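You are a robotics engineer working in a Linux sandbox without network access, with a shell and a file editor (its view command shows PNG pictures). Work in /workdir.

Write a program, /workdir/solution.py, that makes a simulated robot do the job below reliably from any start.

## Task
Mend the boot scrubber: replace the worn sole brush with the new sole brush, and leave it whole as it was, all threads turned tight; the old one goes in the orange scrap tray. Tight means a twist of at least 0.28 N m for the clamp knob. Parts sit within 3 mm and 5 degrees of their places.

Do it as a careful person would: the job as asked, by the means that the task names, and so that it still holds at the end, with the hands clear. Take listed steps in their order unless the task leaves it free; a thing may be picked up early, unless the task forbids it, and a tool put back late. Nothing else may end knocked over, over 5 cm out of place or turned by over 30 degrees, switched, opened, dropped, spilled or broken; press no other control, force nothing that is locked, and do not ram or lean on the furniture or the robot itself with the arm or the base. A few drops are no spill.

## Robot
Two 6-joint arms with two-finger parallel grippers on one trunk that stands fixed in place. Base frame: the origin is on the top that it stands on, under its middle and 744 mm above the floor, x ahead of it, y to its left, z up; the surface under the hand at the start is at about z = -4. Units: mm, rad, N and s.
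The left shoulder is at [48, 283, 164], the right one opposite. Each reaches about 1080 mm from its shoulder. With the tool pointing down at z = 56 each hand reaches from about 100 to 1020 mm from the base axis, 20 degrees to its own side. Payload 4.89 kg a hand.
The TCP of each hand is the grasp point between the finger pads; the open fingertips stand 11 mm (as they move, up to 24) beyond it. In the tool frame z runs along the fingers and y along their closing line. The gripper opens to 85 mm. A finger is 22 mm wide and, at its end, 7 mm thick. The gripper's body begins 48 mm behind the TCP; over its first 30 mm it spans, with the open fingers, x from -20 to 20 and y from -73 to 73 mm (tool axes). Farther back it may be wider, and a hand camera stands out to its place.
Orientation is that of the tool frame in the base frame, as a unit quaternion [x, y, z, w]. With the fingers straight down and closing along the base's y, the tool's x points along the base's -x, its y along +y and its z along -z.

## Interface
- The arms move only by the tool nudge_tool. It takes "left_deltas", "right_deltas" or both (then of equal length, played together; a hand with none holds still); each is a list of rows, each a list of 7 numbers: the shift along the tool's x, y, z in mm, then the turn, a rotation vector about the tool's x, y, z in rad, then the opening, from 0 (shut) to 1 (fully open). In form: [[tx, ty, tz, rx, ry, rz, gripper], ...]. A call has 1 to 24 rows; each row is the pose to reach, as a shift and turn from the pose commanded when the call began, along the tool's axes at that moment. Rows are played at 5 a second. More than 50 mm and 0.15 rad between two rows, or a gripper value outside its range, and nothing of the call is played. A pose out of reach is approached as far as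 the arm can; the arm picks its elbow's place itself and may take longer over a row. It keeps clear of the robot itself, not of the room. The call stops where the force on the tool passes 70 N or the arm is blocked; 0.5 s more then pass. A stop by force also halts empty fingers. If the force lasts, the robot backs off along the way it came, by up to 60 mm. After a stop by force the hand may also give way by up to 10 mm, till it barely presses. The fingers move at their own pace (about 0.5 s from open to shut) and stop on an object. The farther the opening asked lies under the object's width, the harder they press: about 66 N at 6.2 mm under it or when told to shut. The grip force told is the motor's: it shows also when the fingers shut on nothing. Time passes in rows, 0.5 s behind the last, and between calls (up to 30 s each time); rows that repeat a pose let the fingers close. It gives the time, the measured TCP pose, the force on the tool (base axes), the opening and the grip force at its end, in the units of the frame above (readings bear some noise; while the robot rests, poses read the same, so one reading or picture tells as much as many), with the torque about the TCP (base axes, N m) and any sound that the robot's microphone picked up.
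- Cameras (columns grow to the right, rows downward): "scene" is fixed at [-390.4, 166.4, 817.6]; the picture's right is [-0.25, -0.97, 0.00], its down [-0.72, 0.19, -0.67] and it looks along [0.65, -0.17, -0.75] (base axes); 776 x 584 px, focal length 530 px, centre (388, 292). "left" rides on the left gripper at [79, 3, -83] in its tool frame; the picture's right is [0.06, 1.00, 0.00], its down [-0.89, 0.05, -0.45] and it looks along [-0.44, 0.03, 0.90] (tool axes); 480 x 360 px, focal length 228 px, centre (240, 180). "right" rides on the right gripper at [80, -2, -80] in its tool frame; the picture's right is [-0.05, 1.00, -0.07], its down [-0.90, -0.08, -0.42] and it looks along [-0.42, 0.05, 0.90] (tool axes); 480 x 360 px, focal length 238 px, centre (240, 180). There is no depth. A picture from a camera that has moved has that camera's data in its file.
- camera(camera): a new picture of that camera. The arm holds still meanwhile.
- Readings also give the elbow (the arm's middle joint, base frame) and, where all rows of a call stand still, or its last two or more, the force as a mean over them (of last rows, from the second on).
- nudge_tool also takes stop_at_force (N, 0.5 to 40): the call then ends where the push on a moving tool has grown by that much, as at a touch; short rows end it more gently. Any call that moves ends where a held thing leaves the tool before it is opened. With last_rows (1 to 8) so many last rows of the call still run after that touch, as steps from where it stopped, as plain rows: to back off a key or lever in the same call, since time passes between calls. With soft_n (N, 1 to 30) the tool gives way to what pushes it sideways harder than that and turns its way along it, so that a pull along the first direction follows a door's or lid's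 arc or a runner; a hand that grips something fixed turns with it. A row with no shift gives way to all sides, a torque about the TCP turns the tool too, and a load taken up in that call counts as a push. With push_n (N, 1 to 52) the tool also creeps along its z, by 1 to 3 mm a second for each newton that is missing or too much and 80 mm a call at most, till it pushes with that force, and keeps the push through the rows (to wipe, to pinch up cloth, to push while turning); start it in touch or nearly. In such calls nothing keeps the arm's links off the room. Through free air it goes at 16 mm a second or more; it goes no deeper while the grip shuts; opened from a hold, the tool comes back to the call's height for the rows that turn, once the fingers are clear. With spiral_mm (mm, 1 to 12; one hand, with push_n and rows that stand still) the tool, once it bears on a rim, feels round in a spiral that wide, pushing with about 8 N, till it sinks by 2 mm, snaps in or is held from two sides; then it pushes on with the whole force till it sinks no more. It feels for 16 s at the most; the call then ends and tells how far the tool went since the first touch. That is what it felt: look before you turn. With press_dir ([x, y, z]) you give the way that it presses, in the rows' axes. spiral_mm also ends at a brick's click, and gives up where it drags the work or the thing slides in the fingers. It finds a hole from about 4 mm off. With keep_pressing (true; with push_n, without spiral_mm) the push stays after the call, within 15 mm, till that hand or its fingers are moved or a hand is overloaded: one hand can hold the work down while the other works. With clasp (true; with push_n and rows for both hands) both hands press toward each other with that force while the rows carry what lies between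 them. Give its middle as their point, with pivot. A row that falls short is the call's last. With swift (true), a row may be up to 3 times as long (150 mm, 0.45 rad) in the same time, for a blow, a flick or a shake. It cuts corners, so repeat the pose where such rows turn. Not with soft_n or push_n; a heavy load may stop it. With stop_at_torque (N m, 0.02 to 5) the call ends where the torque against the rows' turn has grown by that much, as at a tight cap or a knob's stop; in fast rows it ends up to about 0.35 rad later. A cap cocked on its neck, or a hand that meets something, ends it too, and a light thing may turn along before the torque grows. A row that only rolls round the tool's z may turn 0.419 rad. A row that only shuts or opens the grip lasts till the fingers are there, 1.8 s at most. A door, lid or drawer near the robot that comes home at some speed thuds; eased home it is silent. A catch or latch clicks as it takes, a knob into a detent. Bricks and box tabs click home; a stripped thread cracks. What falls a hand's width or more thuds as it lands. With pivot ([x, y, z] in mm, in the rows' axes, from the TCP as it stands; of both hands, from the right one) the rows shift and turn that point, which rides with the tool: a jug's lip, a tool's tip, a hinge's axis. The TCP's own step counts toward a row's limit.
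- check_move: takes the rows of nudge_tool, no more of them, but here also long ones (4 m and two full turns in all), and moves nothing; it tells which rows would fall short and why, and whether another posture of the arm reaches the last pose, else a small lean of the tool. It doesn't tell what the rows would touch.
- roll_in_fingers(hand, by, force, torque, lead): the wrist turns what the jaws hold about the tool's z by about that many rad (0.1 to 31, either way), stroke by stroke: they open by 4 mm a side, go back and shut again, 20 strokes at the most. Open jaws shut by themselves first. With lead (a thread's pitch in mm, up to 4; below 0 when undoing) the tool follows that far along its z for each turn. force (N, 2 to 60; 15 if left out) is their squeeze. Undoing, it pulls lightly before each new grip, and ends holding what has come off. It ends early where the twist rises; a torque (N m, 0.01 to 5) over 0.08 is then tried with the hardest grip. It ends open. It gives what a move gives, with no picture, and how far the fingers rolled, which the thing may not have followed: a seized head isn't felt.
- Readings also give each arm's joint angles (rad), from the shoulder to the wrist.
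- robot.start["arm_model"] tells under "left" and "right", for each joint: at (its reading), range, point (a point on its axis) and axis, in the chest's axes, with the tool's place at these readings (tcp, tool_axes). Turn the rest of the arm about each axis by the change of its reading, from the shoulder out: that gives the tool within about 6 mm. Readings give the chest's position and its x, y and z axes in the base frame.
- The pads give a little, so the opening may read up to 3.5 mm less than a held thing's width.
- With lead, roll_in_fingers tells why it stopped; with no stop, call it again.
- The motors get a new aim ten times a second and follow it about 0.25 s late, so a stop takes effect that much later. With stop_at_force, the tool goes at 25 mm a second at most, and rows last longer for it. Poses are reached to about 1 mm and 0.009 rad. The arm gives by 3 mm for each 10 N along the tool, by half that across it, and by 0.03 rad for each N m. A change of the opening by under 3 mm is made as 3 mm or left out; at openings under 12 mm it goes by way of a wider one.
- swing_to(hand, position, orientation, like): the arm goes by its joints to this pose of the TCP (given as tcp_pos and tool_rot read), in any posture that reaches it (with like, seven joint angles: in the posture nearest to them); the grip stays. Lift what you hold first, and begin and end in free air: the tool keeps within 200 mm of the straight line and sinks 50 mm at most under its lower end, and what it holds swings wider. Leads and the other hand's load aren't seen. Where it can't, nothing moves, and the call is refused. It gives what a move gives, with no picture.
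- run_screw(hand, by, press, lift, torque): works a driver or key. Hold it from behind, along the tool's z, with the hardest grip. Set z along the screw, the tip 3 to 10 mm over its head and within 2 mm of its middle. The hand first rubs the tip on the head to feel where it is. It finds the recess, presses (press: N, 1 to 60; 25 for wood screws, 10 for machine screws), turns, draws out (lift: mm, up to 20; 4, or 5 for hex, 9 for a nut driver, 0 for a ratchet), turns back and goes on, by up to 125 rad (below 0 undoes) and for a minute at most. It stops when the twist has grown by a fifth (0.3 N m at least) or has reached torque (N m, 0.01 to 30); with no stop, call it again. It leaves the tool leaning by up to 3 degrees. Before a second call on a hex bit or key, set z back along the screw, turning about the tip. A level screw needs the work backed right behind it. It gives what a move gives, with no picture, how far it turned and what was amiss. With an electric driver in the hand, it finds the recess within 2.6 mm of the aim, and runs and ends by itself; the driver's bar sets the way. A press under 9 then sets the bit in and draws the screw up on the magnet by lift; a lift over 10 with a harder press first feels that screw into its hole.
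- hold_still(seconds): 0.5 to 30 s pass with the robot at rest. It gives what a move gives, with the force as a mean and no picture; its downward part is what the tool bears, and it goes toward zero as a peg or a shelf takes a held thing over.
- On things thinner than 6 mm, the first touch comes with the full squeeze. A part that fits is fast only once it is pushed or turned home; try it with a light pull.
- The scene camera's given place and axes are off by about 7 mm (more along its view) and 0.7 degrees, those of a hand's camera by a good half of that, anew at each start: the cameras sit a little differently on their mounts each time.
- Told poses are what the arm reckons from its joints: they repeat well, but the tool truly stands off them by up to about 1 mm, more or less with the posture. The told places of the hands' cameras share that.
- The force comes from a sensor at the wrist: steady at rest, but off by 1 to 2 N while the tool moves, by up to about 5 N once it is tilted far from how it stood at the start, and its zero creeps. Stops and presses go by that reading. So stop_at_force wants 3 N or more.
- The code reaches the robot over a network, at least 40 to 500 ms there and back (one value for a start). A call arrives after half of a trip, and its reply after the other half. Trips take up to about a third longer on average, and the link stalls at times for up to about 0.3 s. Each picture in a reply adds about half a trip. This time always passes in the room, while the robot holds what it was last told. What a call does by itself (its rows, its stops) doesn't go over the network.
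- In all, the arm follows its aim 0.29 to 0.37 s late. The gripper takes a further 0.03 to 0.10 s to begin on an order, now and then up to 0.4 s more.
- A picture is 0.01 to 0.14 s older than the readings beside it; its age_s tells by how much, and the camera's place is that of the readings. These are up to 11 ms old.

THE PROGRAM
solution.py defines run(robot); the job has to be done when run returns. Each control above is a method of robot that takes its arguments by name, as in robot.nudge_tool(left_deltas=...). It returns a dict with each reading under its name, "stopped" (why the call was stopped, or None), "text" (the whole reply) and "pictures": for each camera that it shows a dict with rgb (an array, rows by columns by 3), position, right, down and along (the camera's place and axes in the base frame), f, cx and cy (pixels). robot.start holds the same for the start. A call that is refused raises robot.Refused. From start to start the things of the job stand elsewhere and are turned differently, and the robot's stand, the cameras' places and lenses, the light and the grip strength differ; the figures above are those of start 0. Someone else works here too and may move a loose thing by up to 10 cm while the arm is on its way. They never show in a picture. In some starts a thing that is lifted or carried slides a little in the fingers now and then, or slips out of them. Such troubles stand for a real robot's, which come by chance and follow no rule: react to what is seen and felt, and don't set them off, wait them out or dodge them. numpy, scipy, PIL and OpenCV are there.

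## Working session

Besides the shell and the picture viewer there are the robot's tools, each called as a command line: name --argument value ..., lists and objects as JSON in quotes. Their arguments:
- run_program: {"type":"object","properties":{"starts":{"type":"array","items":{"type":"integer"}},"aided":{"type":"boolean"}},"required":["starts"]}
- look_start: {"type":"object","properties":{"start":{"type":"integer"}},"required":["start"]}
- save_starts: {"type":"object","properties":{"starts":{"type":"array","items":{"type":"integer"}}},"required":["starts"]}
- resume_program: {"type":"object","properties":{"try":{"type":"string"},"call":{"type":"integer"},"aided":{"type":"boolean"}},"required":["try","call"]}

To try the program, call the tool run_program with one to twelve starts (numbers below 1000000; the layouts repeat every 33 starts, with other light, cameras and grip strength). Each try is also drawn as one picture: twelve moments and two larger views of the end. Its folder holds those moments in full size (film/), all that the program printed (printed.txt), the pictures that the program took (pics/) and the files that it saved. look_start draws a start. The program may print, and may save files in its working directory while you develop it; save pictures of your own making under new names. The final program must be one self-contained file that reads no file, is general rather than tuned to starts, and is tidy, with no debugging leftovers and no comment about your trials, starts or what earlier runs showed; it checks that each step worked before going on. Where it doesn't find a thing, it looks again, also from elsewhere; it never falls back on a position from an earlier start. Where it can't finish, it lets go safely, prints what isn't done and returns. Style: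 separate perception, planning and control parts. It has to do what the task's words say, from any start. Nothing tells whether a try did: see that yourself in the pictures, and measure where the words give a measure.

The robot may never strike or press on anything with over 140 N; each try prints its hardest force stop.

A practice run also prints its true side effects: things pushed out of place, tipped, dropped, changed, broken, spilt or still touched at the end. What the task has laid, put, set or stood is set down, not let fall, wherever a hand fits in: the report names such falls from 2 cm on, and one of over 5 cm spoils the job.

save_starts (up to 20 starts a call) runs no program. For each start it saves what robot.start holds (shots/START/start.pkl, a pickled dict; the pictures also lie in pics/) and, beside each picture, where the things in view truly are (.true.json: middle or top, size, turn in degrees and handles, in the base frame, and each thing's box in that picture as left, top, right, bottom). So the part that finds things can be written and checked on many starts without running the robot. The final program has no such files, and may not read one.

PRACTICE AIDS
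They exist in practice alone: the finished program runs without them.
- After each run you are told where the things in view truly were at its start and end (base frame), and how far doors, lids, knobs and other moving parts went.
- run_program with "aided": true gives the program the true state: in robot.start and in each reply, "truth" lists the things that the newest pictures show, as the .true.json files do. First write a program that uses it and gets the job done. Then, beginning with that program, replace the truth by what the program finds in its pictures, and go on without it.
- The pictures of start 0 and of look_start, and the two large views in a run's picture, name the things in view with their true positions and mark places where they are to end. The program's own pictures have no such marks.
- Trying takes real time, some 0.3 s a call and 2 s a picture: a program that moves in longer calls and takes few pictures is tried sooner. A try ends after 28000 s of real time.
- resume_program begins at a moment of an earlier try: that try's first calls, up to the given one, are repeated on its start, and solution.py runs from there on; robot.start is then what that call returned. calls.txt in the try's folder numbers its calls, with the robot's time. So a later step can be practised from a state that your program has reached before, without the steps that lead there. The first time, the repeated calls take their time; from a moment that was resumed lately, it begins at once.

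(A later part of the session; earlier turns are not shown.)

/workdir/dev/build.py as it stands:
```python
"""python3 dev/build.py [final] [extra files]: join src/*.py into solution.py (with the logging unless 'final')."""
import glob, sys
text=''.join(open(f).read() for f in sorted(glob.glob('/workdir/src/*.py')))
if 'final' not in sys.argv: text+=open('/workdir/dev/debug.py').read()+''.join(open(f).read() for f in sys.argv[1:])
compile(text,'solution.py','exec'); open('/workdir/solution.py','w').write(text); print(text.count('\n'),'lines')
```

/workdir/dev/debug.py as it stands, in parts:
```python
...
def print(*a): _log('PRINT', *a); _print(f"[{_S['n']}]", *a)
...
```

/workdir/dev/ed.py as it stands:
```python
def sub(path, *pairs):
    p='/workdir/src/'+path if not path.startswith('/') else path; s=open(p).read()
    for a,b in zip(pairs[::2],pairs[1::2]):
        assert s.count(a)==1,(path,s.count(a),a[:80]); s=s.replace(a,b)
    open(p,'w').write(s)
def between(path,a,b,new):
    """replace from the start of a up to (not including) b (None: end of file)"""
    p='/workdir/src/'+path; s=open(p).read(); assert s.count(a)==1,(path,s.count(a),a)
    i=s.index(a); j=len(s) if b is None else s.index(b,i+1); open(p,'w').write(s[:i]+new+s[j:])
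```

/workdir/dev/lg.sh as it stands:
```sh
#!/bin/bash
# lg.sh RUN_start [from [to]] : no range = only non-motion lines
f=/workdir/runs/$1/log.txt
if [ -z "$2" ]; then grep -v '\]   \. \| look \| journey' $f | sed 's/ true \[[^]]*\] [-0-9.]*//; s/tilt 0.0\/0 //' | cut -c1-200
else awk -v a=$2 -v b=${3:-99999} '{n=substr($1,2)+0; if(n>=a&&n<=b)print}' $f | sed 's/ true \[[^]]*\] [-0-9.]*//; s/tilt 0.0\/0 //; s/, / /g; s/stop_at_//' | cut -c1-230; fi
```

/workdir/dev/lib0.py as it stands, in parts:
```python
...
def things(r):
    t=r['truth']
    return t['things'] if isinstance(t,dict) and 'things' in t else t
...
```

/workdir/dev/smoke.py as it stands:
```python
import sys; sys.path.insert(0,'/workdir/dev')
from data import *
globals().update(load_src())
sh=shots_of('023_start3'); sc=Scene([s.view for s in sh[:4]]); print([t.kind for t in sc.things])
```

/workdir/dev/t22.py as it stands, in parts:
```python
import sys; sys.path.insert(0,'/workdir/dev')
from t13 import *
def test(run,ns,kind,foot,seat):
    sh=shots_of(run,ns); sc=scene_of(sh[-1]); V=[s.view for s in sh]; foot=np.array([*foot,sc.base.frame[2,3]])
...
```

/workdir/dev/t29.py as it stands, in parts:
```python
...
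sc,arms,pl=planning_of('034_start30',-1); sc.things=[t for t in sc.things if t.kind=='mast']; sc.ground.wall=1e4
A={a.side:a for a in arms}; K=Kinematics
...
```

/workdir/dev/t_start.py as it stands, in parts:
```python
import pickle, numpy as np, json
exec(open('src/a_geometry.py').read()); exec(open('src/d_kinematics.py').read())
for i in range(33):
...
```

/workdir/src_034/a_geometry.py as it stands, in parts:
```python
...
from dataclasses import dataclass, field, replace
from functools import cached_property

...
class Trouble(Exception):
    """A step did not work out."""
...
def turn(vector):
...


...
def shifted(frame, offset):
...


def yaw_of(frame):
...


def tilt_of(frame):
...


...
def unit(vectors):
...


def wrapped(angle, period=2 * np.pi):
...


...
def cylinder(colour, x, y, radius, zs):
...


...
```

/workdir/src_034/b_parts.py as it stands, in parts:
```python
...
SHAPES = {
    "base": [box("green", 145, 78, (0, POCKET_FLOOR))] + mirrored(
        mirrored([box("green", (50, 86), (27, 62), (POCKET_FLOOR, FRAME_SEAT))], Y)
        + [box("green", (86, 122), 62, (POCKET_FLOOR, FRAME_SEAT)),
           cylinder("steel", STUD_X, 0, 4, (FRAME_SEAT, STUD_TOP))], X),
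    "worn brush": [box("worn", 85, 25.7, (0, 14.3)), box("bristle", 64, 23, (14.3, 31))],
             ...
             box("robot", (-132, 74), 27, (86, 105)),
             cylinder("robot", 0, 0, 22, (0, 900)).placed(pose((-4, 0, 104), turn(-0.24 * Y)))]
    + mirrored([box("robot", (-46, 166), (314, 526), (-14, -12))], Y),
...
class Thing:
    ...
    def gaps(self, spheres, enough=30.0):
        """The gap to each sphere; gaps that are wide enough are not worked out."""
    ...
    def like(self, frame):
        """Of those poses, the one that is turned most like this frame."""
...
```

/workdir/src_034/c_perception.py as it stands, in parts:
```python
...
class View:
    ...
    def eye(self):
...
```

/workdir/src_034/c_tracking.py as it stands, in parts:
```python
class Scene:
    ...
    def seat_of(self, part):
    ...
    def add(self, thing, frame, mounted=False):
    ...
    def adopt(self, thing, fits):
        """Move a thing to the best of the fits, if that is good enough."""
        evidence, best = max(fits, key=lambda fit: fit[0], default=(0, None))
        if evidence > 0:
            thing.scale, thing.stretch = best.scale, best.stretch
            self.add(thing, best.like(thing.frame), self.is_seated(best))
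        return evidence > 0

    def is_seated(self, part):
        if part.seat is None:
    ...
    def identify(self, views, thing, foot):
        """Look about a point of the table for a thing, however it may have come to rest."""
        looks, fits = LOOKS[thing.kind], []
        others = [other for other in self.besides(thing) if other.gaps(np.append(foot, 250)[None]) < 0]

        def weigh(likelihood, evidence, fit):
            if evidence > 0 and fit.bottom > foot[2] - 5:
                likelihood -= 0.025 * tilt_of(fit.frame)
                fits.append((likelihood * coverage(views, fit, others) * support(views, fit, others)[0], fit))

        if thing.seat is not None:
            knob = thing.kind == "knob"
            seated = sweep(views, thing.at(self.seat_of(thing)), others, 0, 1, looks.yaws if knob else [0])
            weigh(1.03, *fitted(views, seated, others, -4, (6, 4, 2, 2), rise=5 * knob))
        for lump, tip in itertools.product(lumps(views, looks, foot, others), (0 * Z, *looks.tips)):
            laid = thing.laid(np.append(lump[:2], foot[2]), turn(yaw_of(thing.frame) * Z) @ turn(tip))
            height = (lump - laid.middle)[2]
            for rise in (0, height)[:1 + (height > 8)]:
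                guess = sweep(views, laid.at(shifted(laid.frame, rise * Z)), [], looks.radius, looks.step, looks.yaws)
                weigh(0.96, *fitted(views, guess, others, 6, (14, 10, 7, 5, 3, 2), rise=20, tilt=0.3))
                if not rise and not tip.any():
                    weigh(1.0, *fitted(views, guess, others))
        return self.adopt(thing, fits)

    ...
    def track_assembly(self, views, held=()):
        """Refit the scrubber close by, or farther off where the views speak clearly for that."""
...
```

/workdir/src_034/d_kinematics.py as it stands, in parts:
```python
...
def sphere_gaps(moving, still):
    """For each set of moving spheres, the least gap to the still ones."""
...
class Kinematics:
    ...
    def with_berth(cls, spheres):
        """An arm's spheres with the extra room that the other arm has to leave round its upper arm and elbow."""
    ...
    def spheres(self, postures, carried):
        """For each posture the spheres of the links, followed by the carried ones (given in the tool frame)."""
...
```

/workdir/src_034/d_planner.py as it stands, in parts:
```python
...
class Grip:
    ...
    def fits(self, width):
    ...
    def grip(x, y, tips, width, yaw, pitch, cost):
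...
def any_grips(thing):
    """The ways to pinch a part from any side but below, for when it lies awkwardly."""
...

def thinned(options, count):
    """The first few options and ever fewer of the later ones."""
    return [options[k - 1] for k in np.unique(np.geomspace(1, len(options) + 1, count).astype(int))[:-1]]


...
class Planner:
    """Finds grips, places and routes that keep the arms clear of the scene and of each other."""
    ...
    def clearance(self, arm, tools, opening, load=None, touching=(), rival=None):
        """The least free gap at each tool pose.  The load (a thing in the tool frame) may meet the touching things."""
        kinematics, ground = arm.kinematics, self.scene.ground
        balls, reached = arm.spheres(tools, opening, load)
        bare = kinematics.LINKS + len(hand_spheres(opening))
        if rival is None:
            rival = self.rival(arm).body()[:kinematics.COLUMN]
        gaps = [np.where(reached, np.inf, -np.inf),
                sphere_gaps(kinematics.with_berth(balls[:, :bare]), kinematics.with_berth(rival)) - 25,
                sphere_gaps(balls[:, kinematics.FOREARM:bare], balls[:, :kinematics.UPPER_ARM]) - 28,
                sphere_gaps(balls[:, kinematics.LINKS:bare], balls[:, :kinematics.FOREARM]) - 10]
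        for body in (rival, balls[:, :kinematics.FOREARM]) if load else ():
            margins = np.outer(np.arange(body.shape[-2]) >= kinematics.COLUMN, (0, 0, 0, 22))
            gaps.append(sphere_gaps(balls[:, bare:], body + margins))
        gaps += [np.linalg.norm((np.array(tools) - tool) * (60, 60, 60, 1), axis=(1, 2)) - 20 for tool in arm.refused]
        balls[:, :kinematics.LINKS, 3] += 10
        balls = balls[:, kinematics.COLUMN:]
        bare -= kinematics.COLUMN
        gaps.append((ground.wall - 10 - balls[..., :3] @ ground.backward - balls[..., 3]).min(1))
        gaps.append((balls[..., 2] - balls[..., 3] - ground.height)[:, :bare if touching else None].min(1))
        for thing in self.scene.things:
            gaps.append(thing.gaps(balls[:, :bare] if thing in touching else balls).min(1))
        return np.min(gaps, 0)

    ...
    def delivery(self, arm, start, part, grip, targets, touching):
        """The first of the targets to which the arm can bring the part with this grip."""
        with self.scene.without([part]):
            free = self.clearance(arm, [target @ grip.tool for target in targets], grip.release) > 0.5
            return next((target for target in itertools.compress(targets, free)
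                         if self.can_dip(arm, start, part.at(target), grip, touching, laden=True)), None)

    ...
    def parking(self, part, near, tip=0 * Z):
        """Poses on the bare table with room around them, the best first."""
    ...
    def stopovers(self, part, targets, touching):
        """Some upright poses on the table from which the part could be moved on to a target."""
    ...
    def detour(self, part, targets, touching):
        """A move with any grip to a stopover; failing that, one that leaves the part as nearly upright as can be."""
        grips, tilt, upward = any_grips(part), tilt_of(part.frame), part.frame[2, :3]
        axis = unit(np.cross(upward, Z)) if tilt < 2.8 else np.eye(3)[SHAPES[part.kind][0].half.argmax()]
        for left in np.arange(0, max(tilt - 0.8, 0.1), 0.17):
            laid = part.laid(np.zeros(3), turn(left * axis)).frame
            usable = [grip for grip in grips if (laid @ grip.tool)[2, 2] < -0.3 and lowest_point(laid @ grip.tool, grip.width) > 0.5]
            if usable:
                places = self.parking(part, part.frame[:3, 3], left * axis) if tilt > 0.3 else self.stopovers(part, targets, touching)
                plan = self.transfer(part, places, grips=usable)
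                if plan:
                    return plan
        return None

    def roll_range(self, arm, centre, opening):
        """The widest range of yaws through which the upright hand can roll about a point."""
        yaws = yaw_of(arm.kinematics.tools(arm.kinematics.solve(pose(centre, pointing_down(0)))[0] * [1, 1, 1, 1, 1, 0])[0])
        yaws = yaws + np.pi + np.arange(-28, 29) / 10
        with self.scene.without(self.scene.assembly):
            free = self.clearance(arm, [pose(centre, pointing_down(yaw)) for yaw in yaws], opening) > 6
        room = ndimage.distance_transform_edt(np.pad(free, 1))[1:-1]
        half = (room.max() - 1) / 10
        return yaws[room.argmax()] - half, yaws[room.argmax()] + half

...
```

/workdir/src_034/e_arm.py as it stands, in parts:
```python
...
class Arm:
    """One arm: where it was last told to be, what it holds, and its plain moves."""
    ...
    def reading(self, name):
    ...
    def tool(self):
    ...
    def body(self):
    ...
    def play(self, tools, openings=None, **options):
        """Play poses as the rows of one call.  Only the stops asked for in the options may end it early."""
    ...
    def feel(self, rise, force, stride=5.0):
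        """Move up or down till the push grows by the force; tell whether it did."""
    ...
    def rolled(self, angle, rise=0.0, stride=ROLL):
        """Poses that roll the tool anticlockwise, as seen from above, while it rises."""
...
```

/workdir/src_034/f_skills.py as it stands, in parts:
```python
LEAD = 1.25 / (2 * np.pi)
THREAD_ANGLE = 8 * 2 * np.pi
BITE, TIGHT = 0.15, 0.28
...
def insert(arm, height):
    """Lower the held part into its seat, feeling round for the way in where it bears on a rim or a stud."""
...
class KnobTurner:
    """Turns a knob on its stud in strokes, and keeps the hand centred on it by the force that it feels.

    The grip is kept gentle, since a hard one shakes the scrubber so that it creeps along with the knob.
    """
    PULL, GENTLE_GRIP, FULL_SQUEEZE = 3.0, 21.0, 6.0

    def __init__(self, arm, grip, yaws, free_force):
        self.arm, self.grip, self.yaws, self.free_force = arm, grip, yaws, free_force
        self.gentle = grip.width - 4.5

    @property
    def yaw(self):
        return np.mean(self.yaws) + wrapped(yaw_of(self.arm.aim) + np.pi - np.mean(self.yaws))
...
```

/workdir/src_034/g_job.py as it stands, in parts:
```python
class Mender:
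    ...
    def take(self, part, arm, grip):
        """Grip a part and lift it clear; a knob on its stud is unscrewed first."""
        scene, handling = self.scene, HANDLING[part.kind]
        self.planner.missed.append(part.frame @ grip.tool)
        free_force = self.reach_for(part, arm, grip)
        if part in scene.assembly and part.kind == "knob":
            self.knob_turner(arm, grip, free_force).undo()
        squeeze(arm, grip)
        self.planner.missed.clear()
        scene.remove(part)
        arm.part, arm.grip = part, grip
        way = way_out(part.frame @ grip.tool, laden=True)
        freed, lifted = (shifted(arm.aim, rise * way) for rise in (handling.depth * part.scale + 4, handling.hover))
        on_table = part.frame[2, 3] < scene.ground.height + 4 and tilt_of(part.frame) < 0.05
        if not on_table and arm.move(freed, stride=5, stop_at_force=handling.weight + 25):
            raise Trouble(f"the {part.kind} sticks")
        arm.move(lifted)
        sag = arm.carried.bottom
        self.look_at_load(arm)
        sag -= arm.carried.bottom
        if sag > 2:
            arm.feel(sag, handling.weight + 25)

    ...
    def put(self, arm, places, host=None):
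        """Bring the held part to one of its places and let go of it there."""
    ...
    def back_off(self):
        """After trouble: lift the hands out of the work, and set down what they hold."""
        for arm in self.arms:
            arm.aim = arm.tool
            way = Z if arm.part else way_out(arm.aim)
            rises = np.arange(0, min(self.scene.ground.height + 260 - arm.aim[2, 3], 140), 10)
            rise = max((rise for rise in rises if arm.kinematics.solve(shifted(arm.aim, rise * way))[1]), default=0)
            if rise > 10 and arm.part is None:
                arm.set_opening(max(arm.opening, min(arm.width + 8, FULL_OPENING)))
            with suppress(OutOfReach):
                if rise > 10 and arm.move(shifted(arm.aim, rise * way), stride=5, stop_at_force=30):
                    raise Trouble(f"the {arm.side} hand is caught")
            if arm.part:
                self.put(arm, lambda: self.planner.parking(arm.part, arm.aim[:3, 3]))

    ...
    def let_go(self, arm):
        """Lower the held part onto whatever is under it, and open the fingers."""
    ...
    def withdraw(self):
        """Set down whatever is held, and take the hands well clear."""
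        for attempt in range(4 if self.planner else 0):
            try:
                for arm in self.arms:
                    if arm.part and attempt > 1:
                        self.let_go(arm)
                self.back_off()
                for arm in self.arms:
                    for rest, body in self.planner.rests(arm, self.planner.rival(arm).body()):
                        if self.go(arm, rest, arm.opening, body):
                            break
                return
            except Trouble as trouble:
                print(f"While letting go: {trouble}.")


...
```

```bash
cd /workdir && cat dev/ed.py dev/t23.py && cat > /tmp/t.py <<'E'
import sys; sys.path.insert(0,'/workdir/dev')
from t29 import *
B=[b for b in bad if 'body' in b[2] and b[4]<0.3]
mast=sc.things[0]
def feats(side,T):
    s=A[side].spheres(T,45)[0][0]; m=s[K.COLUMN:].copy(); m[:K.LINKS-K.COLUMN,3]+=10
    return [sphere_gaps(s[K.FOREARM:],s[:K.UPPER_ARM]),sphere_gaps(s[K.LINKS:],s[:K.FOREARM]),mast.gaps(m).min(),sphere_gaps(K.with_berth(s),A['left' if side=='right' else 'right'].body()[:K.COLUMN])]
FB=np.array([feats(*b[:2]) for b in B])
for b,f in sorted(zip(B,FB),key=lambda x:(np.argmin(x[1]-[28,10,0,25]),x[1].min())): print(b[0][0],b[3],b[1][:3,3].round(),f.round())
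E
python3 /tmp/t.py
```

```text
def sub(path, *pairs):
    p='/workdir/src/'+path if not path.startswith('/') else path; s=open(p).read()
    for a,b in zip(pairs[::2],pairs[1::2]):
        assert s.count(a)==1,(path,s.count(a),a[:80]); s=s.replace(a,b)
    open(p,'w').write(s)
def between(path,a,b,new):
    """replace from the start of a up to (not including) b (None: end of file)"""
    p='/workdir/src/'+path; s=open(p).read(); assert s.count(a)==1,(path,s.count(a),a)
    i=s.index(a); j=len(s) if b is None else s.index(b,i+1); open(p,'w').write(s[:i]+new+s[j:])
"""Replays every identify of logged runs and lists the best hypotheses: t23.py [-n K] runs..."""
import sys; sys.path.insert(0,'/workdir/dev')
from t22 import *
import sol
def cases(run):
    L=open(f'/workdir/runs/{run}/log.txt').read().split('\n'); looks=[int(l[1:].split()[0]) for l in L if '] look' in l]
    for l in L:
        m=re.match(r'\[(\d+) \S+ identify (\w+) (\d) (seated)? ?(new brush|worn brush|side brush|\w+)',l)
        if m: yield [n for n in looks if n<=int(m[1])][-int(m[3]):],m[5]
def replay(run,ns,kind,top=4):
    sh=shots_of(run,ns); sc=scene_of(sh[-1]); V=[s.view for s in sh]
    A=np.zeros((3,3)); b=np.zeros(3)
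    foot=np.mean([v.eye+(v.tool[:3,:3]@[-0.3,0,0.95])*(sc.base.frame[2,3]+40-v.eye[2])/(v.tool[2,:3]@[-0.3,0,0.95]) for v in V],0)-40*Z
    seats=[s for k,s in SEATS if k==kind.replace('new','worn') and not any(t.seat is not None and np.allclose(t.seat,s) for t in sc.things if t.kind==kind)]
    th=Thing(kind,np.eye(4),sc.base.scale,seats[0]); t=time.time(); F=[]; f=sol.fitted
    def spy(views,thing,others,*a,**k): r=f(views,thing,others,*a,**k); F.append((r[1],others,'tilt' in k)); return r
    sol.fitted=spy; r=sc.identify(V,th,foot); sol.fitted=f
    tr=[x for s in sh for x in s.truth if KIND.get(x['name'])==kind and 'centre' in x]; tr=min(tr,key=lambda x:np.linalg.norm(x['centre']-foot)) if tr else {}
    print(run,ns[-1],kind,r,'seated'*(th in sc.assembly),th.middle,'%.0f %.0f'%(np.degrees(yaw_of(th.frame)),np.degrees(tilt_of(th.frame))),'TRUE',tr.get('centre'),tr.get('yaw'),tr.get('tilt'),'%.0fs'%(time.time()-t))
    rows=[(coverage(V,g,o),*support(V,g,o),g,free) for g,o,free in F]; seen=[]
    for c,s,n,g,free in sorted(rows,key=lambda r:-r[0]*r[1]):
        if len(seen)<top and not any(coincide(g.like(x),x,3) and fr==free for x,fr in seen):
            seen.append((g.frame,free)); print('     cov %.0f sup %.2f/%.0f'%(c,s,n),g.middle,'%.0f %.0f'%(np.degrees(yaw_of(g.frame)),np.degrees(tilt_of(g.frame))),'low %.1f'%(g.points(1e3)[:,2].min()-foot[2]),'free'*free)
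    return [overlay(v,[th],1.3,sc.besides(th),False) for v in V]
if __name__=='__main__':
    for a in sys.argv[1:]:
        run,*only=a.split(':')
        for ns,kind in cases(run):
            if not only or str(ns[-1]) in only: ims=replay(run,ns,kind)
    tile(ims,2)
l 18.0 [208. 411. 152.] [  9.   9.  30. 587.]
l 14.0 [149. 517. 192.] [ 11.  11.  30. 683.]
l 23.0 [207. 488. 208.] [ 13.  13.  30. 656.]
l 20.0 [148. 275. 189.] [ 13.  13.  30. 538.]
l 16.0 [132. 516.  88.] [ 16.  16.  30. 597.]
r 21.0 [ 177. -316.  176.] [ 16.  16.  30. 549.]
l 8.0 [169. 197. 159.] [ 16.  16.  30. 519.]
l 5.0 [ 91. 274. 186.] [ 16.  16.  30. 512.]
l 9.0 [155. 301. 203.] [ 17.  17.  30. 548.]
l 20.0 [150. 258. 160.] [ 17.  17.  30. 525.]
l 6.0 [215. 457. 172.] [ 17.  17.  30. 528.]
r 15.0 [ 118. -243.  170.] [ 17.  17.  30. 562.]
r 23.0 [ 218. -419.  194.] [ 18.  18.  30. 601.]
l 16.0 [109. 273. 164.] [ 18.  18.  30. 488.]
r 8.0 [ 147. -188.  147.] [ 19.  19.  30. 511.]
l 14.0 [185. 331. 133.] [ 20.  20.  30. 549.]
r 15.0 [ 254. -374.  135.] [ 21.  21.  30. 468.]
r 13.0 [ 154. -240.  106.] [ 21.  21.  30. 488.]
l 13.0 [132. 556. 174.] [ 21.  21.  30. 696.]
l 9.0 [ 27. 261. 215.] [ 22.  22.  30. 428.]
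l 19.0 [222. 354. 191.] [ 22.  22.  30. 465.]
l 14.0 [185. 275. 160.] [ 23.  23.  30. 549.]
r 5.0 [   6. -240.  213.] [ 24.  24.  30. 414.]
r 13.0 [ 168. -353.   68.] [ 24.  24.  30. 548.]
l 14.0 [ 32. 235. 184.] [ 25.  25.  30. 499.]
r 5.0 [  -6. -234.  146.] [ 27.  27.  30. 517.]
l 20.0 [ 58. 291.  59.] [ 31.  31.  30. 396.]
l 5.0 [347.  95. 333.] [224.  15.  30. 389.]
l 5.0 [458. 671. 269.] [277.  15.  30. 560.]
r 5.0 [ 277. -217.  221.] [159.  17.  30. 403.]
l 4.0 [289.  71. 210.] [226.  17.  30. 286.]
r 6.0 [ 194. -868.   97.] [260.  19.  30. 633.]
l 14.0 [-45. -59.  25.] [291.  74.  -9.  24.]
l 10.0 [-42.  64. 277.] [235.  61.  -8. 397.]
r 30.0 [-54.  50. 308.] [291.  71.  -8. 267.]
r 16.0 [ 250. -406.  246.] [ 61.  61.  -8. 420.]
l 11.0 [  2.  44. 110.] [ 89.  50.  -7. 376.]
l 48.0 [-14.  49. 322.] [260.  55.  -7. 401.]
r 20.0 [ -3. -70. 178.] [184.  72.  -7. 378.]
l 27.0 [-42. -46. 335.] [280.  79.  -6. 268.]
r 15.0 [-56. -90. 344.] [268.  70.  -6. 428.]
r 13.0 [ 24. -56. 207.] [210.  65.  -6. 380.]
l 16.0 [-43.  65. 234.] [175.  86.  -5. 386.]
l 23.0 [-39. -49. 326.] [266.  88.  -5. 262.]
l 14.0 [-70.  71. 299.] [236.  78.  -4. 422.]
l 6.0 [-44.  83. 215.] [216.  69.  -4. 387.]
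r 14.0 [  5. -82.  90.] [149.  73.  -3. 361.]
r 31.0 [-49. -50. 238.] [149.  90.  -3. 373.]
l 16.0 [ 50. -26. 163.] [291.  54.  -3. 165.]
l 6.0 [ 63. -42. 114.] [100.  81.  -2. 286.]
l 23.0 [ 18.  36. 130.] [ 94.  94.  -2. 348.]
l 13.0 [ 63. -79. 214.] [121.  67.  -2. 247.]
l 12.0 [-28. -57. 331.] [287.  77.  -1. 305.]
l 11.0 [ 13.  48. 153.] [ 95.  86.  -1. 364.]
r 21.0 [ 33.  18. 210.] [249.  69.  -1. 316.]
l 8.0 [-35. -52. 315.] [267.  84.  -1. 247.]
l 10.0 [ 10.  -3. 232.] [215.  91.  -0. 307.]
l 5.0 [ 45.  -9. 147.] [194.  72.   1. 271.]
l 6.0 [ 42.  20. 151.] [ 65.  85.   1. 342.]
l 9.0 [ 25.  22. 162.] [229.  79.   2. 298.]
l 4.0 [ 18. -34. 215.] [268.  84.   2. 264.]
l 15.0 [23. 60. 82.] [155.  69.   2. 369.]
r 8.0 [ 12. -52. 205.] [219.  73.   2. 199.]
r 16.0 [ 251. -571.  187.] [ 56.  56.   3. 348.]
r 35.0 [-82.  54. 319.] [235.  74.   3. 236.]
r 5.0 [ 41. -68. 234.] [235.  58.   4. 233.]
r 5.0 [-93.  73.  83.] [285.  76.   4. 179.]
r 13.0 [-44. -68. 280.] [251.  69.   4. 402.]
l 8.0 [ 29.  23. 187.] [223.  69.  15. 313.]
```

```bash
cd /workdir && cat > /tmp/e.py <<'E'
import sys; sys.path.insert(0,'/workdir/dev')
from ed import *
sub('b_parts.py','cylinder("robot", 0, 0, 22, (0, 900))','cylinder("robot", 0, 0, 27, (0, 900))')
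sub('d_planner.py','balls[:, :kinematics.UPPER_ARM]) - 28,','balls[:, :kinematics.UPPER_ARM]) - 29,',
 'balls[:, :kinematics.FOREARM]) - 10]','balls[:, :kinematics.FOREARM]) - 22]',
 'axis=(1, 2)) - 20 for tool in arm.refused','axis=(1, 2)) - 30 for tool in arm.refused',
'''def thinned(options, count):''','''def tips_of(part):
    """Turns from upright toward the way a part lies: those after which it is much more upright, and last the whole one."""
    tilt = tilt_of(part.frame)
    axis = unit(np.cross(part.frame[2, :3], Z)) if tilt < 2.8 else np.eye(3)[SHAPES[part.kind][0].half.argmax()]
    return [angle * axis for angle in (*np.arange(0, max(tilt - 0.8, 0.1), 0.17), tilt)]


def thinned(options, count):''',
'''        grips, tilt, upward = any_grips(part), tilt_of(part.frame), part.frame[2, :3]
        axis = unit(np.cross(upward, Z)) if tilt < 2.8 else np.eye(3)[SHAPES[part.kind][0].half.argmax()]
        for left in np.arange(0, max(tilt - 0.8, 0.1), 0.17):
            laid = part.laid(np.zeros(3), turn(left * axis)).frame
''','''        grips, upright = any_grips(part), tilt_of(part.frame) < 0.3
        for tip in tips_of(part)[:-1]:
            laid = part.laid(np.zeros(3), turn(tip)).frame
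''',
'''places = self.parking(part, part.frame[:3, 3], left * axis) if tilt > 0.3 else self.stopovers(part, targets, touching)''',
'''places = self.stopovers(part, targets, touching) if upright else self.parking(part, part.frame[:3, 3], tip)''',
'''    def roll_range(self''','''    def refuges(self, arm):
        """Poses on the table in which an arm can leave what it holds: as upright as can be, or else as it hangs."""
        for tip in tips_of(arm.part) + tips_of(arm.carried)[1:]:
            places = self.parking(arm.part, arm.aim[:3, 3], tip)
            if self.delivery(arm, arm.aim, arm.part, arm.grip, places, ()) is not None:
                return places
        return []

    def roll_range(self''',
'''            free = self.clearance(arm, [target @ grip.tool for target in targets], grip.release) > 0.5
''','''            free = targets and self.clearance(arm, [target @ grip.tool for target in targets], grip.release) > 0.5
''')
sub('g_job.py','self.put(arm, lambda: self.planner.parking(arm.part, arm.aim[:3, 3]))','self.put(arm, partial(self.planner.refuges, arm))',
'''            raise Trouble(f"the {part.kind} sticks")''','''            self.let_go(arm)
            raise Trouble(f"the {part.kind} sticks")''')
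sub('a_geometry.py','import cached_property','import cached_property, partial')
sub('c_tracking.py','''            knob = thing.kind == "knob"
            seated =''','''            if np.linalg.norm(foot - self.base.frame[:3, 3]) < 200:
                self.track_assembly(views)
            knob = thing.kind == "knob"
            seated =''',
'''            self.add(thing, best.like(thing.frame), self.is_seated(best))
''','''            self.add(thing, best.like(thing.frame), self.is_seated(best))
            if thing in self.assembly:
                thing.frame[:2, 3] += self.seat_of(thing)[:2, 3] - thing.frame[:2, 3]
''')
sub('c_tracking.py','thing.frame[:2, 3] += self.seat_of(thing)[:2, 3] - thing.frame[:2, 3]','thing.frame[:2, 3] = self.seat_of(thing)[:2, 3]')
between('f_skills.py','    PULL, GENTLE_GRIP',None,'''    PULL, GENTLE_GRIP, FULL_SQUEEZE, OVERLOAD = 3.0, 23.0, 6.0, 3.0

    def __init__(self, arm, grip, yaws, free_force):
        self.arm, self.grip, self.yaws, self.free_force = arm, grip, yaws, free_force
        self.gentle, self.height, self.turned = grip.width - 4.5, arm.aim[2, 3], 0.0

    @property
    def yaw(self):
        return np.mean(self.yaws) + wrapped(yaw_of(self.arm.aim) + np.pi - np.mean(self.yaws))

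    def regrip(self, yaw, squeeze=0.0):
        """Let go, roll to the yaw, take hold again (by the squeeze more than gently) and give way to any side force."""
        arm = self.arm
        back = [shifted(tool, (self.height - tool[2, 3]) * Z) for tool in [arm.aim] + arm.rolled(yaw - self.yaw)]
        reply = arm.play(back + back[-1:] * 4, [self.grip.release] * (len(back) + 1) + [self.gentle - squeeze] * 3)
        if not self.grip.fits(arm.width):
            raise Trouble("the knob is not between the fingers")
        if not squeeze:
            self.gentle += np.clip((arm.reading("grip_force") - self.GENTLE_GRIP) / 25, -1.5, 1.5)
        push = (reply[f"{arm.side}_mean force"] - self.free_force) * (1, 1, 0)
        if np.linalg.norm(push) > 3.5:
            arm.play([shifted(arm.aim, np.clip(0.12 * push, -1.5, 1.5))])

    def stroke(self, tools, limit=OVERLOAD):
        """Turn the knob and follow its thread; tell whether a growing twist or a lost hold ended that early."""
        before = self.yaw
        stopped = bool(self.arm.play(tools, stop_at_torque=limit)["stopped"])
        self.height += LEAD * (self.yaw - before)
        self.turned += abs(self.yaw - before) + 0.2 * stopped
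        return stopped

    def undo(self):
        """Break the knob loose, and turn it anticlockwise till it follows a light pull."""
        arm, (low, high) = self.arm, self.yaws
        while self.turned < 2 * THREAD_ANGLE:
            first = self.turned < 0.4
            angle, stride = (0.5, 0.25) if first else (high - low, Arm.ROLL)
            self.regrip(low, self.FULL_SQUEEZE * (first or self.turned > THREAD_ANGLE))
            tools = arm.rolled(angle, LEAD * angle + self.PULL / 2, stride)
            if self.stroke(tools + [shifted(tools[-1], self.PULL / 2 * Z)] * 3):
                continue
            if self.free_force[2] - arm.reading("mean force")[2] < 3 and arm.reading("grip_force") > 10:
                if not arm.feel(4, 4, stride=2.0):
                    return
        raise Trouble("a knob does not come off its stud")

    def run_down(self, sink):
        """Take the knob deeper by the sink, turn it clockwise till it begins to bite, and tighten it."""
        arm, (low, high) = self.arm, self.yaws
        self.height -= sink
        while self.turned < 1.5 * THREAD_ANGLE:
            self.regrip(high)
            twist = self.stroke(arm.rolled(low - high, LEAD * (low - high), 0.3), BITE) and self.tighten()
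            if twist > BITE:
                if self.turned < 0.3 * THREAD_ANGLE:
                    raise Trouble("a knob came tight before it was down")
                if twist > TIGHT:
                    return
                break
        raise Trouble("a knob does not come tight")

    def tighten(self):
        """Turn on in small steps till the twist is well over tight, gripping harder if the pads slip; return the twist."""
        arm, (low, high) = self.arm, self.yaws
        torques, squeeze = np.zeros((2, 3)), 0.0
        for steps in (12, 6, 6, 6):
            holding = False
            for _ in range(steps):
                if not holding or self.yaw - low < 0.1:
                    self.regrip(min(high, self.yaw + 1.6), squeeze)
                holding = not self.stroke(arm.rolled(-0.07))
                torques = np.vstack([torques, arm.reading("torque")])
                if np.median(torques[-3:, 2]) > 2 * TIGHT:
                    return np.median(torques[-3:, 2])
            if np.median(torques[-5:, 2]) < BITE / 2:
                break
            shaking = np.median(np.linalg.norm(torques[-5:, :2], axis=1)) > 0.7
            squeeze += -0.7 if shaking else self.FULL_SQUEEZE / 3
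        return np.median(torques[-5:, 2])


''')
E
python3 /tmp/e.py && python3 dev/build.py && dev/lg.sh 034_start24 | grep -n "rz 0.07 g" | head -60 | cut -c1-190
```

```text
2025 lines
```

```bash
cd /workdir && n=$(grep -a "rz 0.07 g" runs/034_start24/log.txt | head -1 | sed 's/^\[\([0-9]*\).*/\1/'); dev/lg.sh 034_start24 $((n-4)) $((n+36)) | cut -c1-180; (timeout 560 python3 dev/sim.py runs/029_* runs/027_start{0,4,7,8} runs/034_start31 > /tmp/sim1.txt 2>&1 & timeout 560 python3 dev/sim.py runs/028_* runs/025_start{1,3,6} runs/027_start9 runs/034_start32 > /tmp/sim2.txt 2>&1; wait); cat /tmp/sim1.txt /tmp/sim2.txt | sed 's/ (5.6)//g'
```

```text
[314 718s]   . l 19 [-0.   0.   1.1] rz -0.68 g 32 {'torque': 0.15} -> [230.7 86.0 127.0] F [2.5 0.8 0.7] T [0.08 -0.15 0.02] w 36.6 19.1 
[315 724s]   . l 19 [ 0. -0.  0.] rz 0.68 g 32  -> [230.2 85.6 127.0] F [0.74 0.35 0.44] T [0.02 0.07 -0.01] w 37.4 23.5 
[316 725s]   . l 19 [ 0.  -0.   1.1] rz -0.68 g 32 {'torque': 0.15} -> [229.6 85.4 127.0] F [-0.1 0.5 1.1] T [-0.11 -0.01 -0.03] w 35.9 20.1 stopped in row 3 (left hand): the torqu
[317 728s]   . l 6 [ 0. -0.  0.] rz -0.41 g 32  -> [229.9 85.5 127.1] F [0.84 0.38 0.62] T [0.02 -0.1 -0.04] w 36.6 18.3 
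[318 728s]   . l 1 [-0.  0.  0.] rz 0.07 g 32  -> [229.8 85.5 127.1] F [0.8 0.0 0.4] T [-0.01 0.04 0.08] w 36.6 19.3 
[319 730s]   . l 1 [0. 0. 0.] rz 0.07 g 32  -> [229.8 85.5 127.0] F [-0.3 0.5 1.6] T [-0.04 0.39 0.07] w 36.6 18.9 
[320 730s]   . l 1 [-0.  0.  0.] rz 0.07 g 32  -> [229.7 85.5 127.0] F [-0.8 -0.2 0.8] T [0.02 -0.16 0.11] w 36.6 19.3 
[321 731s]   . l 1 [ 0. -0.  0.] rz 0.07 g 32  -> [229.7 85.5 127.0] F [-0.1 0.0 1.4] T [-0.02 0.27 0.25] w 36.6 19.7 
[322 732s]   . l 1 [ 0. -0.  0.] rz 0.07 g 32  -> [229.6 85.4 127.0] F [-1.0 0.5 1.1] T [-0.05 0.06 0.31] w 36.6 19.5 
[323 733s]   . l 1 [ 0. -0.  0.] rz 0.07 g 32  -> [229.6 85.4 126.9] F [0.0 -0.5 0.8] T [0.01 0.09 0.34] w 37.4 20.8 
[324 735s]   . l 1 [-0. -0.  0.] rz 0.07 g 32  -> [229.5 85.4 126.9] F [0.8 -1.0 0.2] T [0.05 -0.07 0.17] w 37.4 23.2 
[325 736s]   . l 1 [0. 0. 0.] rz 0.07 g 32  -> [229.4 85.5 126.9] F [0.4 -0.4 0.6] T [0.01 0.13 0.25] w 37.4 22.5 
[326 737s]   . l 1 [0. 0. 0.] rz 0.07 g 32  -> [229.4 85.5 126.9] F [-0.3 -0.1 0.5] T [-0.02 -0.06 0.14] w 36.6 21.5 
[327 738s]   . l 1 [ 0. -0.  0.] rz 0.07 g 32  -> [229.3 85.5 126.9] F [-0.1 -0.5 0.3] T [0.04 -0.02 0.09] w 36.3 20.8 
[328 739s]   . l 1 [0. 0. 0.] rz 0.07 g 32  -> [229.2 85.3 126.9] F [-0.3 -1.6 0.3] T [0.02 0.09 0.27] w 35.9 19.0 
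[329 740s]   . l 1 [0. 0. 0.] rz 0.07 g 32  -> [229.2 85.5 126.9] F [0.3 -0.1 1.2] T [0.03 0.17 0.42] w 35.9 18.8 
[330 743s]   . l 8 [-0.  0.  0.] rz -0.84 g 30  -> [229.8 85.6 126.9] F [1.91 0.84 0.78] T [0.16 -0.21 -0.14] w 37.4 32.8 
[331 744s]   . l 1 [0. 0. 0.] rz 0.07 g 30  -> [229.7 85.7 126.9] F [0.9 0.3 0.3] T [-0.05 0.2 0.33] w 37.4 32.4 
[332 745s]   . l 1 [-0.  0.  0.] rz 0.07 g 30  -> [229.7 85.7 126.9] F [0.2 -0.2 0.7] T [0.01 0.1 0.25] w 37.4 32.1 
[333 746s]   . l 1 [ 0. -0.  0.] rz 0.07 g 30  -> [229.6 85.6 126.9] F [0.3 0.0 0.4] T [-0.04 0.13 0.1] w 36.3 30.0 
[334 747s]   . l 1 [ 0. -0.  0.] rz 0.07 g 30  -> [229.6 85.6 126.9] F [-0.1 -1.0 0.9] T [0.06 0.07 0.41] w 35.9 28.6 
[335 748s]   . l 1 [ 0. -0.  0.] rz 0.07 g 30  -> [229.6 85.5 126.9] F [0.5 -1.1 0.7] T [0.04 0.1 0.49] w 35.9 28.9 
[336 749s]   . l 1 [-0.  0.  0.] rz 0.07 g 30  -> [229.5 85.5 126.9] F [-0.1 -0.9 0.5] T [0.01 -0.1 0.55] w 35.9 28.0 
[337 751s]   . l 7 [ 0. -0.  0.] rz -0.42 g 28  -> [229.8 85.6 127.0] F [1.38 0.26 0.9] T [-0.02 0.3 0.24] w 36.6 41.2 
[338 752s]   . l 1 [-0.  0.  0.] rz 0.07 g 28  -> [229.8 85.7 126.9] F [0.0 -0.4 0.2] T [-0.05 0.13 0.51] w 37.4 41.8 
[339 753s]   . l 1 [ 0. -0.  0.] rz 0.07 g 28  -> [229.7 85.6 126.8] F [0.3 -0.3 0.7] T [-0.01 0.06 0.52] w 37.4 42.2 
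[340 754s]   . l 1 [0. 0. 0.] rz 0.07 g 28  -> [229.7 85.6 126.8] F [-0.3 -0.5 0.3] T [0.04 -0.02 0.42] w 37.4 41.9 
[341 755s]   . l 1 [-0.  0.  0.] rz 0.07 g 28  -> [229.6 85.6 126.8] F [0.0 -0.1 0.2] T [-0.04 0.13 0.3] w 37.4 41.6 
[342 756s]   . l 1 [ 0. -0.  0.] rz 0.07 g 28  -> [229.6 85.6 126.8] F [0.4 0.2 0.9] T [-0.05 0.14 0.11] w 36.6 40.0 
[343 757s]   . l 1 [0. 0. 0.] rz 0.07 g 28  -> [229.5 85.6 126.8] F [-0.3 -0.4 0.7] T [-0.01 0.06 0.47] w 35.9 38.3 
[344 760s]   . l 7 [0. 0. 0.] rz -0.42 g 26  -> [229.8 85.6 126.8] F [0.99 0.32 1.01] T [-0.07 0.33 -0.01] w 36.6 45.8 
[345 761s]   . l 1 [0. 0. 0.] rz 0.07 g 26  -> [229.8 85.6 126.8] F [-0.1 -1.2 0.1] T [0.08 -0.2 0.77] w 36.6 45.4 
[346 762s]   . l 1 [0. 0. 0.] rz 0.07 g 26  -> [229.7 85.6 126.8] F [-0.1 -0.7 0.5] T [0.01 0.14 0.68] w 37.4 46.7 
[347 763s]   . l 2 [0. 0. 0.] rz 0.00 g 44  -> [229.7 85.6 126.7] F [0.38 -0.19 0.24] T [0.0 0.11 -0.01] w 43.7 0.0 
[348 765s]   . l 2 [  0.2  -0.  -50. ] rz 0.00 g 44  -> [229.5 85.8 176.6] F [0.8 0.1 -0.6] T [-0.03 0.13 -0.01] w 43.7 0.0 
[349 765s] look left
[349 765s]  assembly None base err [-1.1  1.2  0.3] yaw 0.3 len 275.2 sup 0.88 25
[349 765s] track True knob err [-0.7  0.5  2.1] yaw -0.6 sup 0.93 45
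[349 765s] PLAN knob ('right' array([ 0.   0.  28.3]) 'cost 0' 'to' array([ 212.7 -112.1  104.7])) 0.1s
[349 765s]  journey right [ 575.6 -349.6   72.2] [[1] [2 91 2] [2 45 3]] 0.0s
[350 772s]   . l 21 [-195.6 -210.7 -210.3] rz 2.72 g 44  -> [356.6 344.1 386.6] F [0.2 0.2 0.7] T [-0.03 0.03 -0.01] w 43.7 0.1 
[351 773s]   . l 2 [ 16.5   7.9 -13.9] rz 0.19 g 44  -> [350.8 361.6 399.8] F [0.7 -0.6 -0.1] T [0.08 0.11 -0.01] w 43.7 0.0 
[352 776s]   . r 12 [-131.8 -178.8  327.8] rz 1.26 g 85  -> [573.3 -348.4 71.0] F [0.5 0.8 0.4] T [-0.1 0.1 0.01] w 85.1 0.0 
[353 776s] look right
[353 776s] track True knob err [0.8 0.  0.3] yaw 0.9 sup 0.72 44
[354 778s]   . r 1 [-3.  -0.8 25.5] rz 0.00 g 50  -> [576.5 -349.4 45.5] F [-0.4 1.2 0.3] T [-0.18 -0.04 0.02] w 50.0 0.0 
029_start14 OK   654 rows 20s kn:r kn:r si:r100 si:l fr:l wo:r ne:r fr:l si:r si:r kn:r kn:r
029_start20 OK   738 rows 15s kn:r kn:l si:l si:l fr:r wo:l ne:r fr:r si:l si:l kn:l kn:r
029_start21 OK   695 rows 14s kn:r kn:l si:r si:r fr:l wo:l ne:r fr:l si:r si:r kn:l kn:r
029_start22 OK   743 rows 15s kn:r kn:l si:r si:l fr:r wo:r ne:r100 fr:r si:l si:r kn:l kn:r
029_start23 OK   652 rows 10s kn:r kn:l si:r si:l fr:r wo:l ne:r fr:r si:l si:r kn:l kn:r
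029_start24 OK   787 rows 12s kn:r kn:l si:l si:l fr:r wo:l ne:r fr:r si:l si:r kn:l kn:r
029_start25 OK   677 rows 14s kn:r kn:r si:r si:l fr:r wo:l ne:r fr:r si:l si:r kn:r kn:r
029_start26 OK   664 rows 15s kn:l kn:l si:r si:l fr:r wo:l ne:r100 fr:r si:l si:r kn:l kn:l
029_start27 OK   751 rows 11s kn:r kn:r si:r si:l fr:r wo:l ne:r fr:r si:l si:r kn:r kn:r
029_start28 OK   673 rows 11s kn:r kn:r si:r si:l fr:l wo:l ne:r fr:l si:l si:r kn:r kn:r
029_start29 OK   735 rows 14s kn:r kn:l si:r si:l fr:r96 wo:l ne:r fr:r96 si:l si:r kn:l kn:r
029_start30 OK   729 rows 16s kn:l kn:r si:r si:l fr:l wo:l ne:r fr:l si:l si:r kn:r kn:l
027_start0 OK   700 rows 14s kn:r kn:r si:r si:l fr:r wo:l ne:r100 fr:r si:l si:r kn:r kn:r
027_start4 OK   675 rows 12s kn:r kn:l si:r si:l fr:r96 wo:l ne:r100 fr:r96 si:l si:r kn:l kn:r
027_start7 OK   665 rows 15s kn:r kn:l si:r si:r fr:l wo:l ne:r fr:l si:r si:r kn:l kn:r
027_start8 OK   665 rows 15s kn:r kn:l si:r si:l fr:l wo:l ne:l fr:l si:l si:r kn:l kn:r
034_start31 OK   736 rows 18s kn:r kn:l si:r si:l fr:r wo:l ne:r200 fr:r si:l si:r kn:l kn:r
028_start10 OK   705 rows 11s kn:r kn:l si:r si:r fr:l wo:r ne:l200 fr:l si:r si:r kn:l kn:r
028_start11 OK   671 rows 14s kn:r kn:l si:r si:l fr:l wo:l ne:r fr:l si:l si:r kn:l kn:r
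028_start12 OK   696 rows 14s kn:r kn:l si:r si:r fr:l wo:l ne:r fr:l si:r si:r kn:l kn:r
028_start13 OK   730 rows 17s kn:r kn:l si:r si:l fr:r wo:l ne:l fr:r si:l si:r kn:l kn:r
028_start14 OK   653 rows 20s kn:r kn:r si:r100 si:l fr:l wo:r ne:r fr:l si:r si:r kn:r kn:r
028_start15 OK   623 rows 15s kn:r kn:r si:r si:l fr:l wo:l ne:r fr:l si:l si:r kn:r kn:r
028_start16 OK   718 rows 13s kn:r kn:l si:r si:r fr:l wo:l ne:r fr:l si:r si:r kn:l kn:r
028_start17 OK   670 rows 11s kn:r kn:r si:r si:l fr:l wo:l ne:r fr:l si:l si:r kn:r kn:r
028_start18 OK   653 rows 13s kn:r kn:l si:r si:r fr:l wo:l ne:r fr:l si:r si:r kn:l kn:r
028_start19 OK   872 rows 19s kn:r kn:r si:l si:l fr:r96 wo:l ne:l fr:r96 si:l si:l kn:r kn:r
028_start2 OK   873 rows 15s kn:l kn:l si:r si:l fr:r wo:l ne:r fr:r si:l si:r kn:l kn:l
028_start5 OK   837 rows 19s kn:r kn:l si:r si:l fr:r wo:l ne:l fr:r si:l si:r kn:l kn:r
025_start1 OK   694 rows 11s kn:r kn:l si:r si:l fr:l wo:l ne:r fr:l si:l si:r kn:l kn:r
025_start3 OK   737 rows 17s kn:r kn:l si:r si:l fr:l96 wo:l ne:l fr:l96 si:l si:r kn:l kn:r
025_start6 OK   820 rows 17s kn:r kn:l si:r si:l fr:l wo:r ne:l200 fr:l si:l si:r kn:l kn:r
027_start9 OK   684 rows 13s kn:r kn:l si:r si:r fr:l wo:l ne:r100 fr:l si:r si:r kn:l kn:r
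034_start32 OK   672 rows 11s kn:r kn:l si:r si:r fr:l wo:l ne:r fr:l si:r si:r kn:l kn:r
```

```bash
cd /workdir && rm -rf src_034 && cp -r src src_036 && python3 dev/build.py && timeout 500 python3 dev/smoke.py 2>&1 | tail -2; timeout 400 python3 dev/t23.py 034_start23 034_start30 2>&1 | grep -v "^   " | tail
```

```text
2025 lines
['mast', 'leaflet', 'base', 'worn brush', 'frame', 'side brush', 'side brush', 'knob', 'knob']
034_start23 313 knob True seated [164.9  60.8 110.5] -20 0 TRUE [165.0, 61.0, 109.0] -20.0 0 7s
034_start23 346 knob True seated [165.2  61.4 117.6] -24 0 TRUE [166.0, 61.0, 117.0] 95.0 0 8s
034_start30 146 frame True seated [250.3 -13.9  34.9] -79 0 TRUE [250.0, -14.0, 34.0] -79.0 0 24s
034_start30 246 side brush True  [  0.1 267.8  26.6] -7 90 TRUE [0.0, 268.0, 28.0] 87.0 90 3s
```

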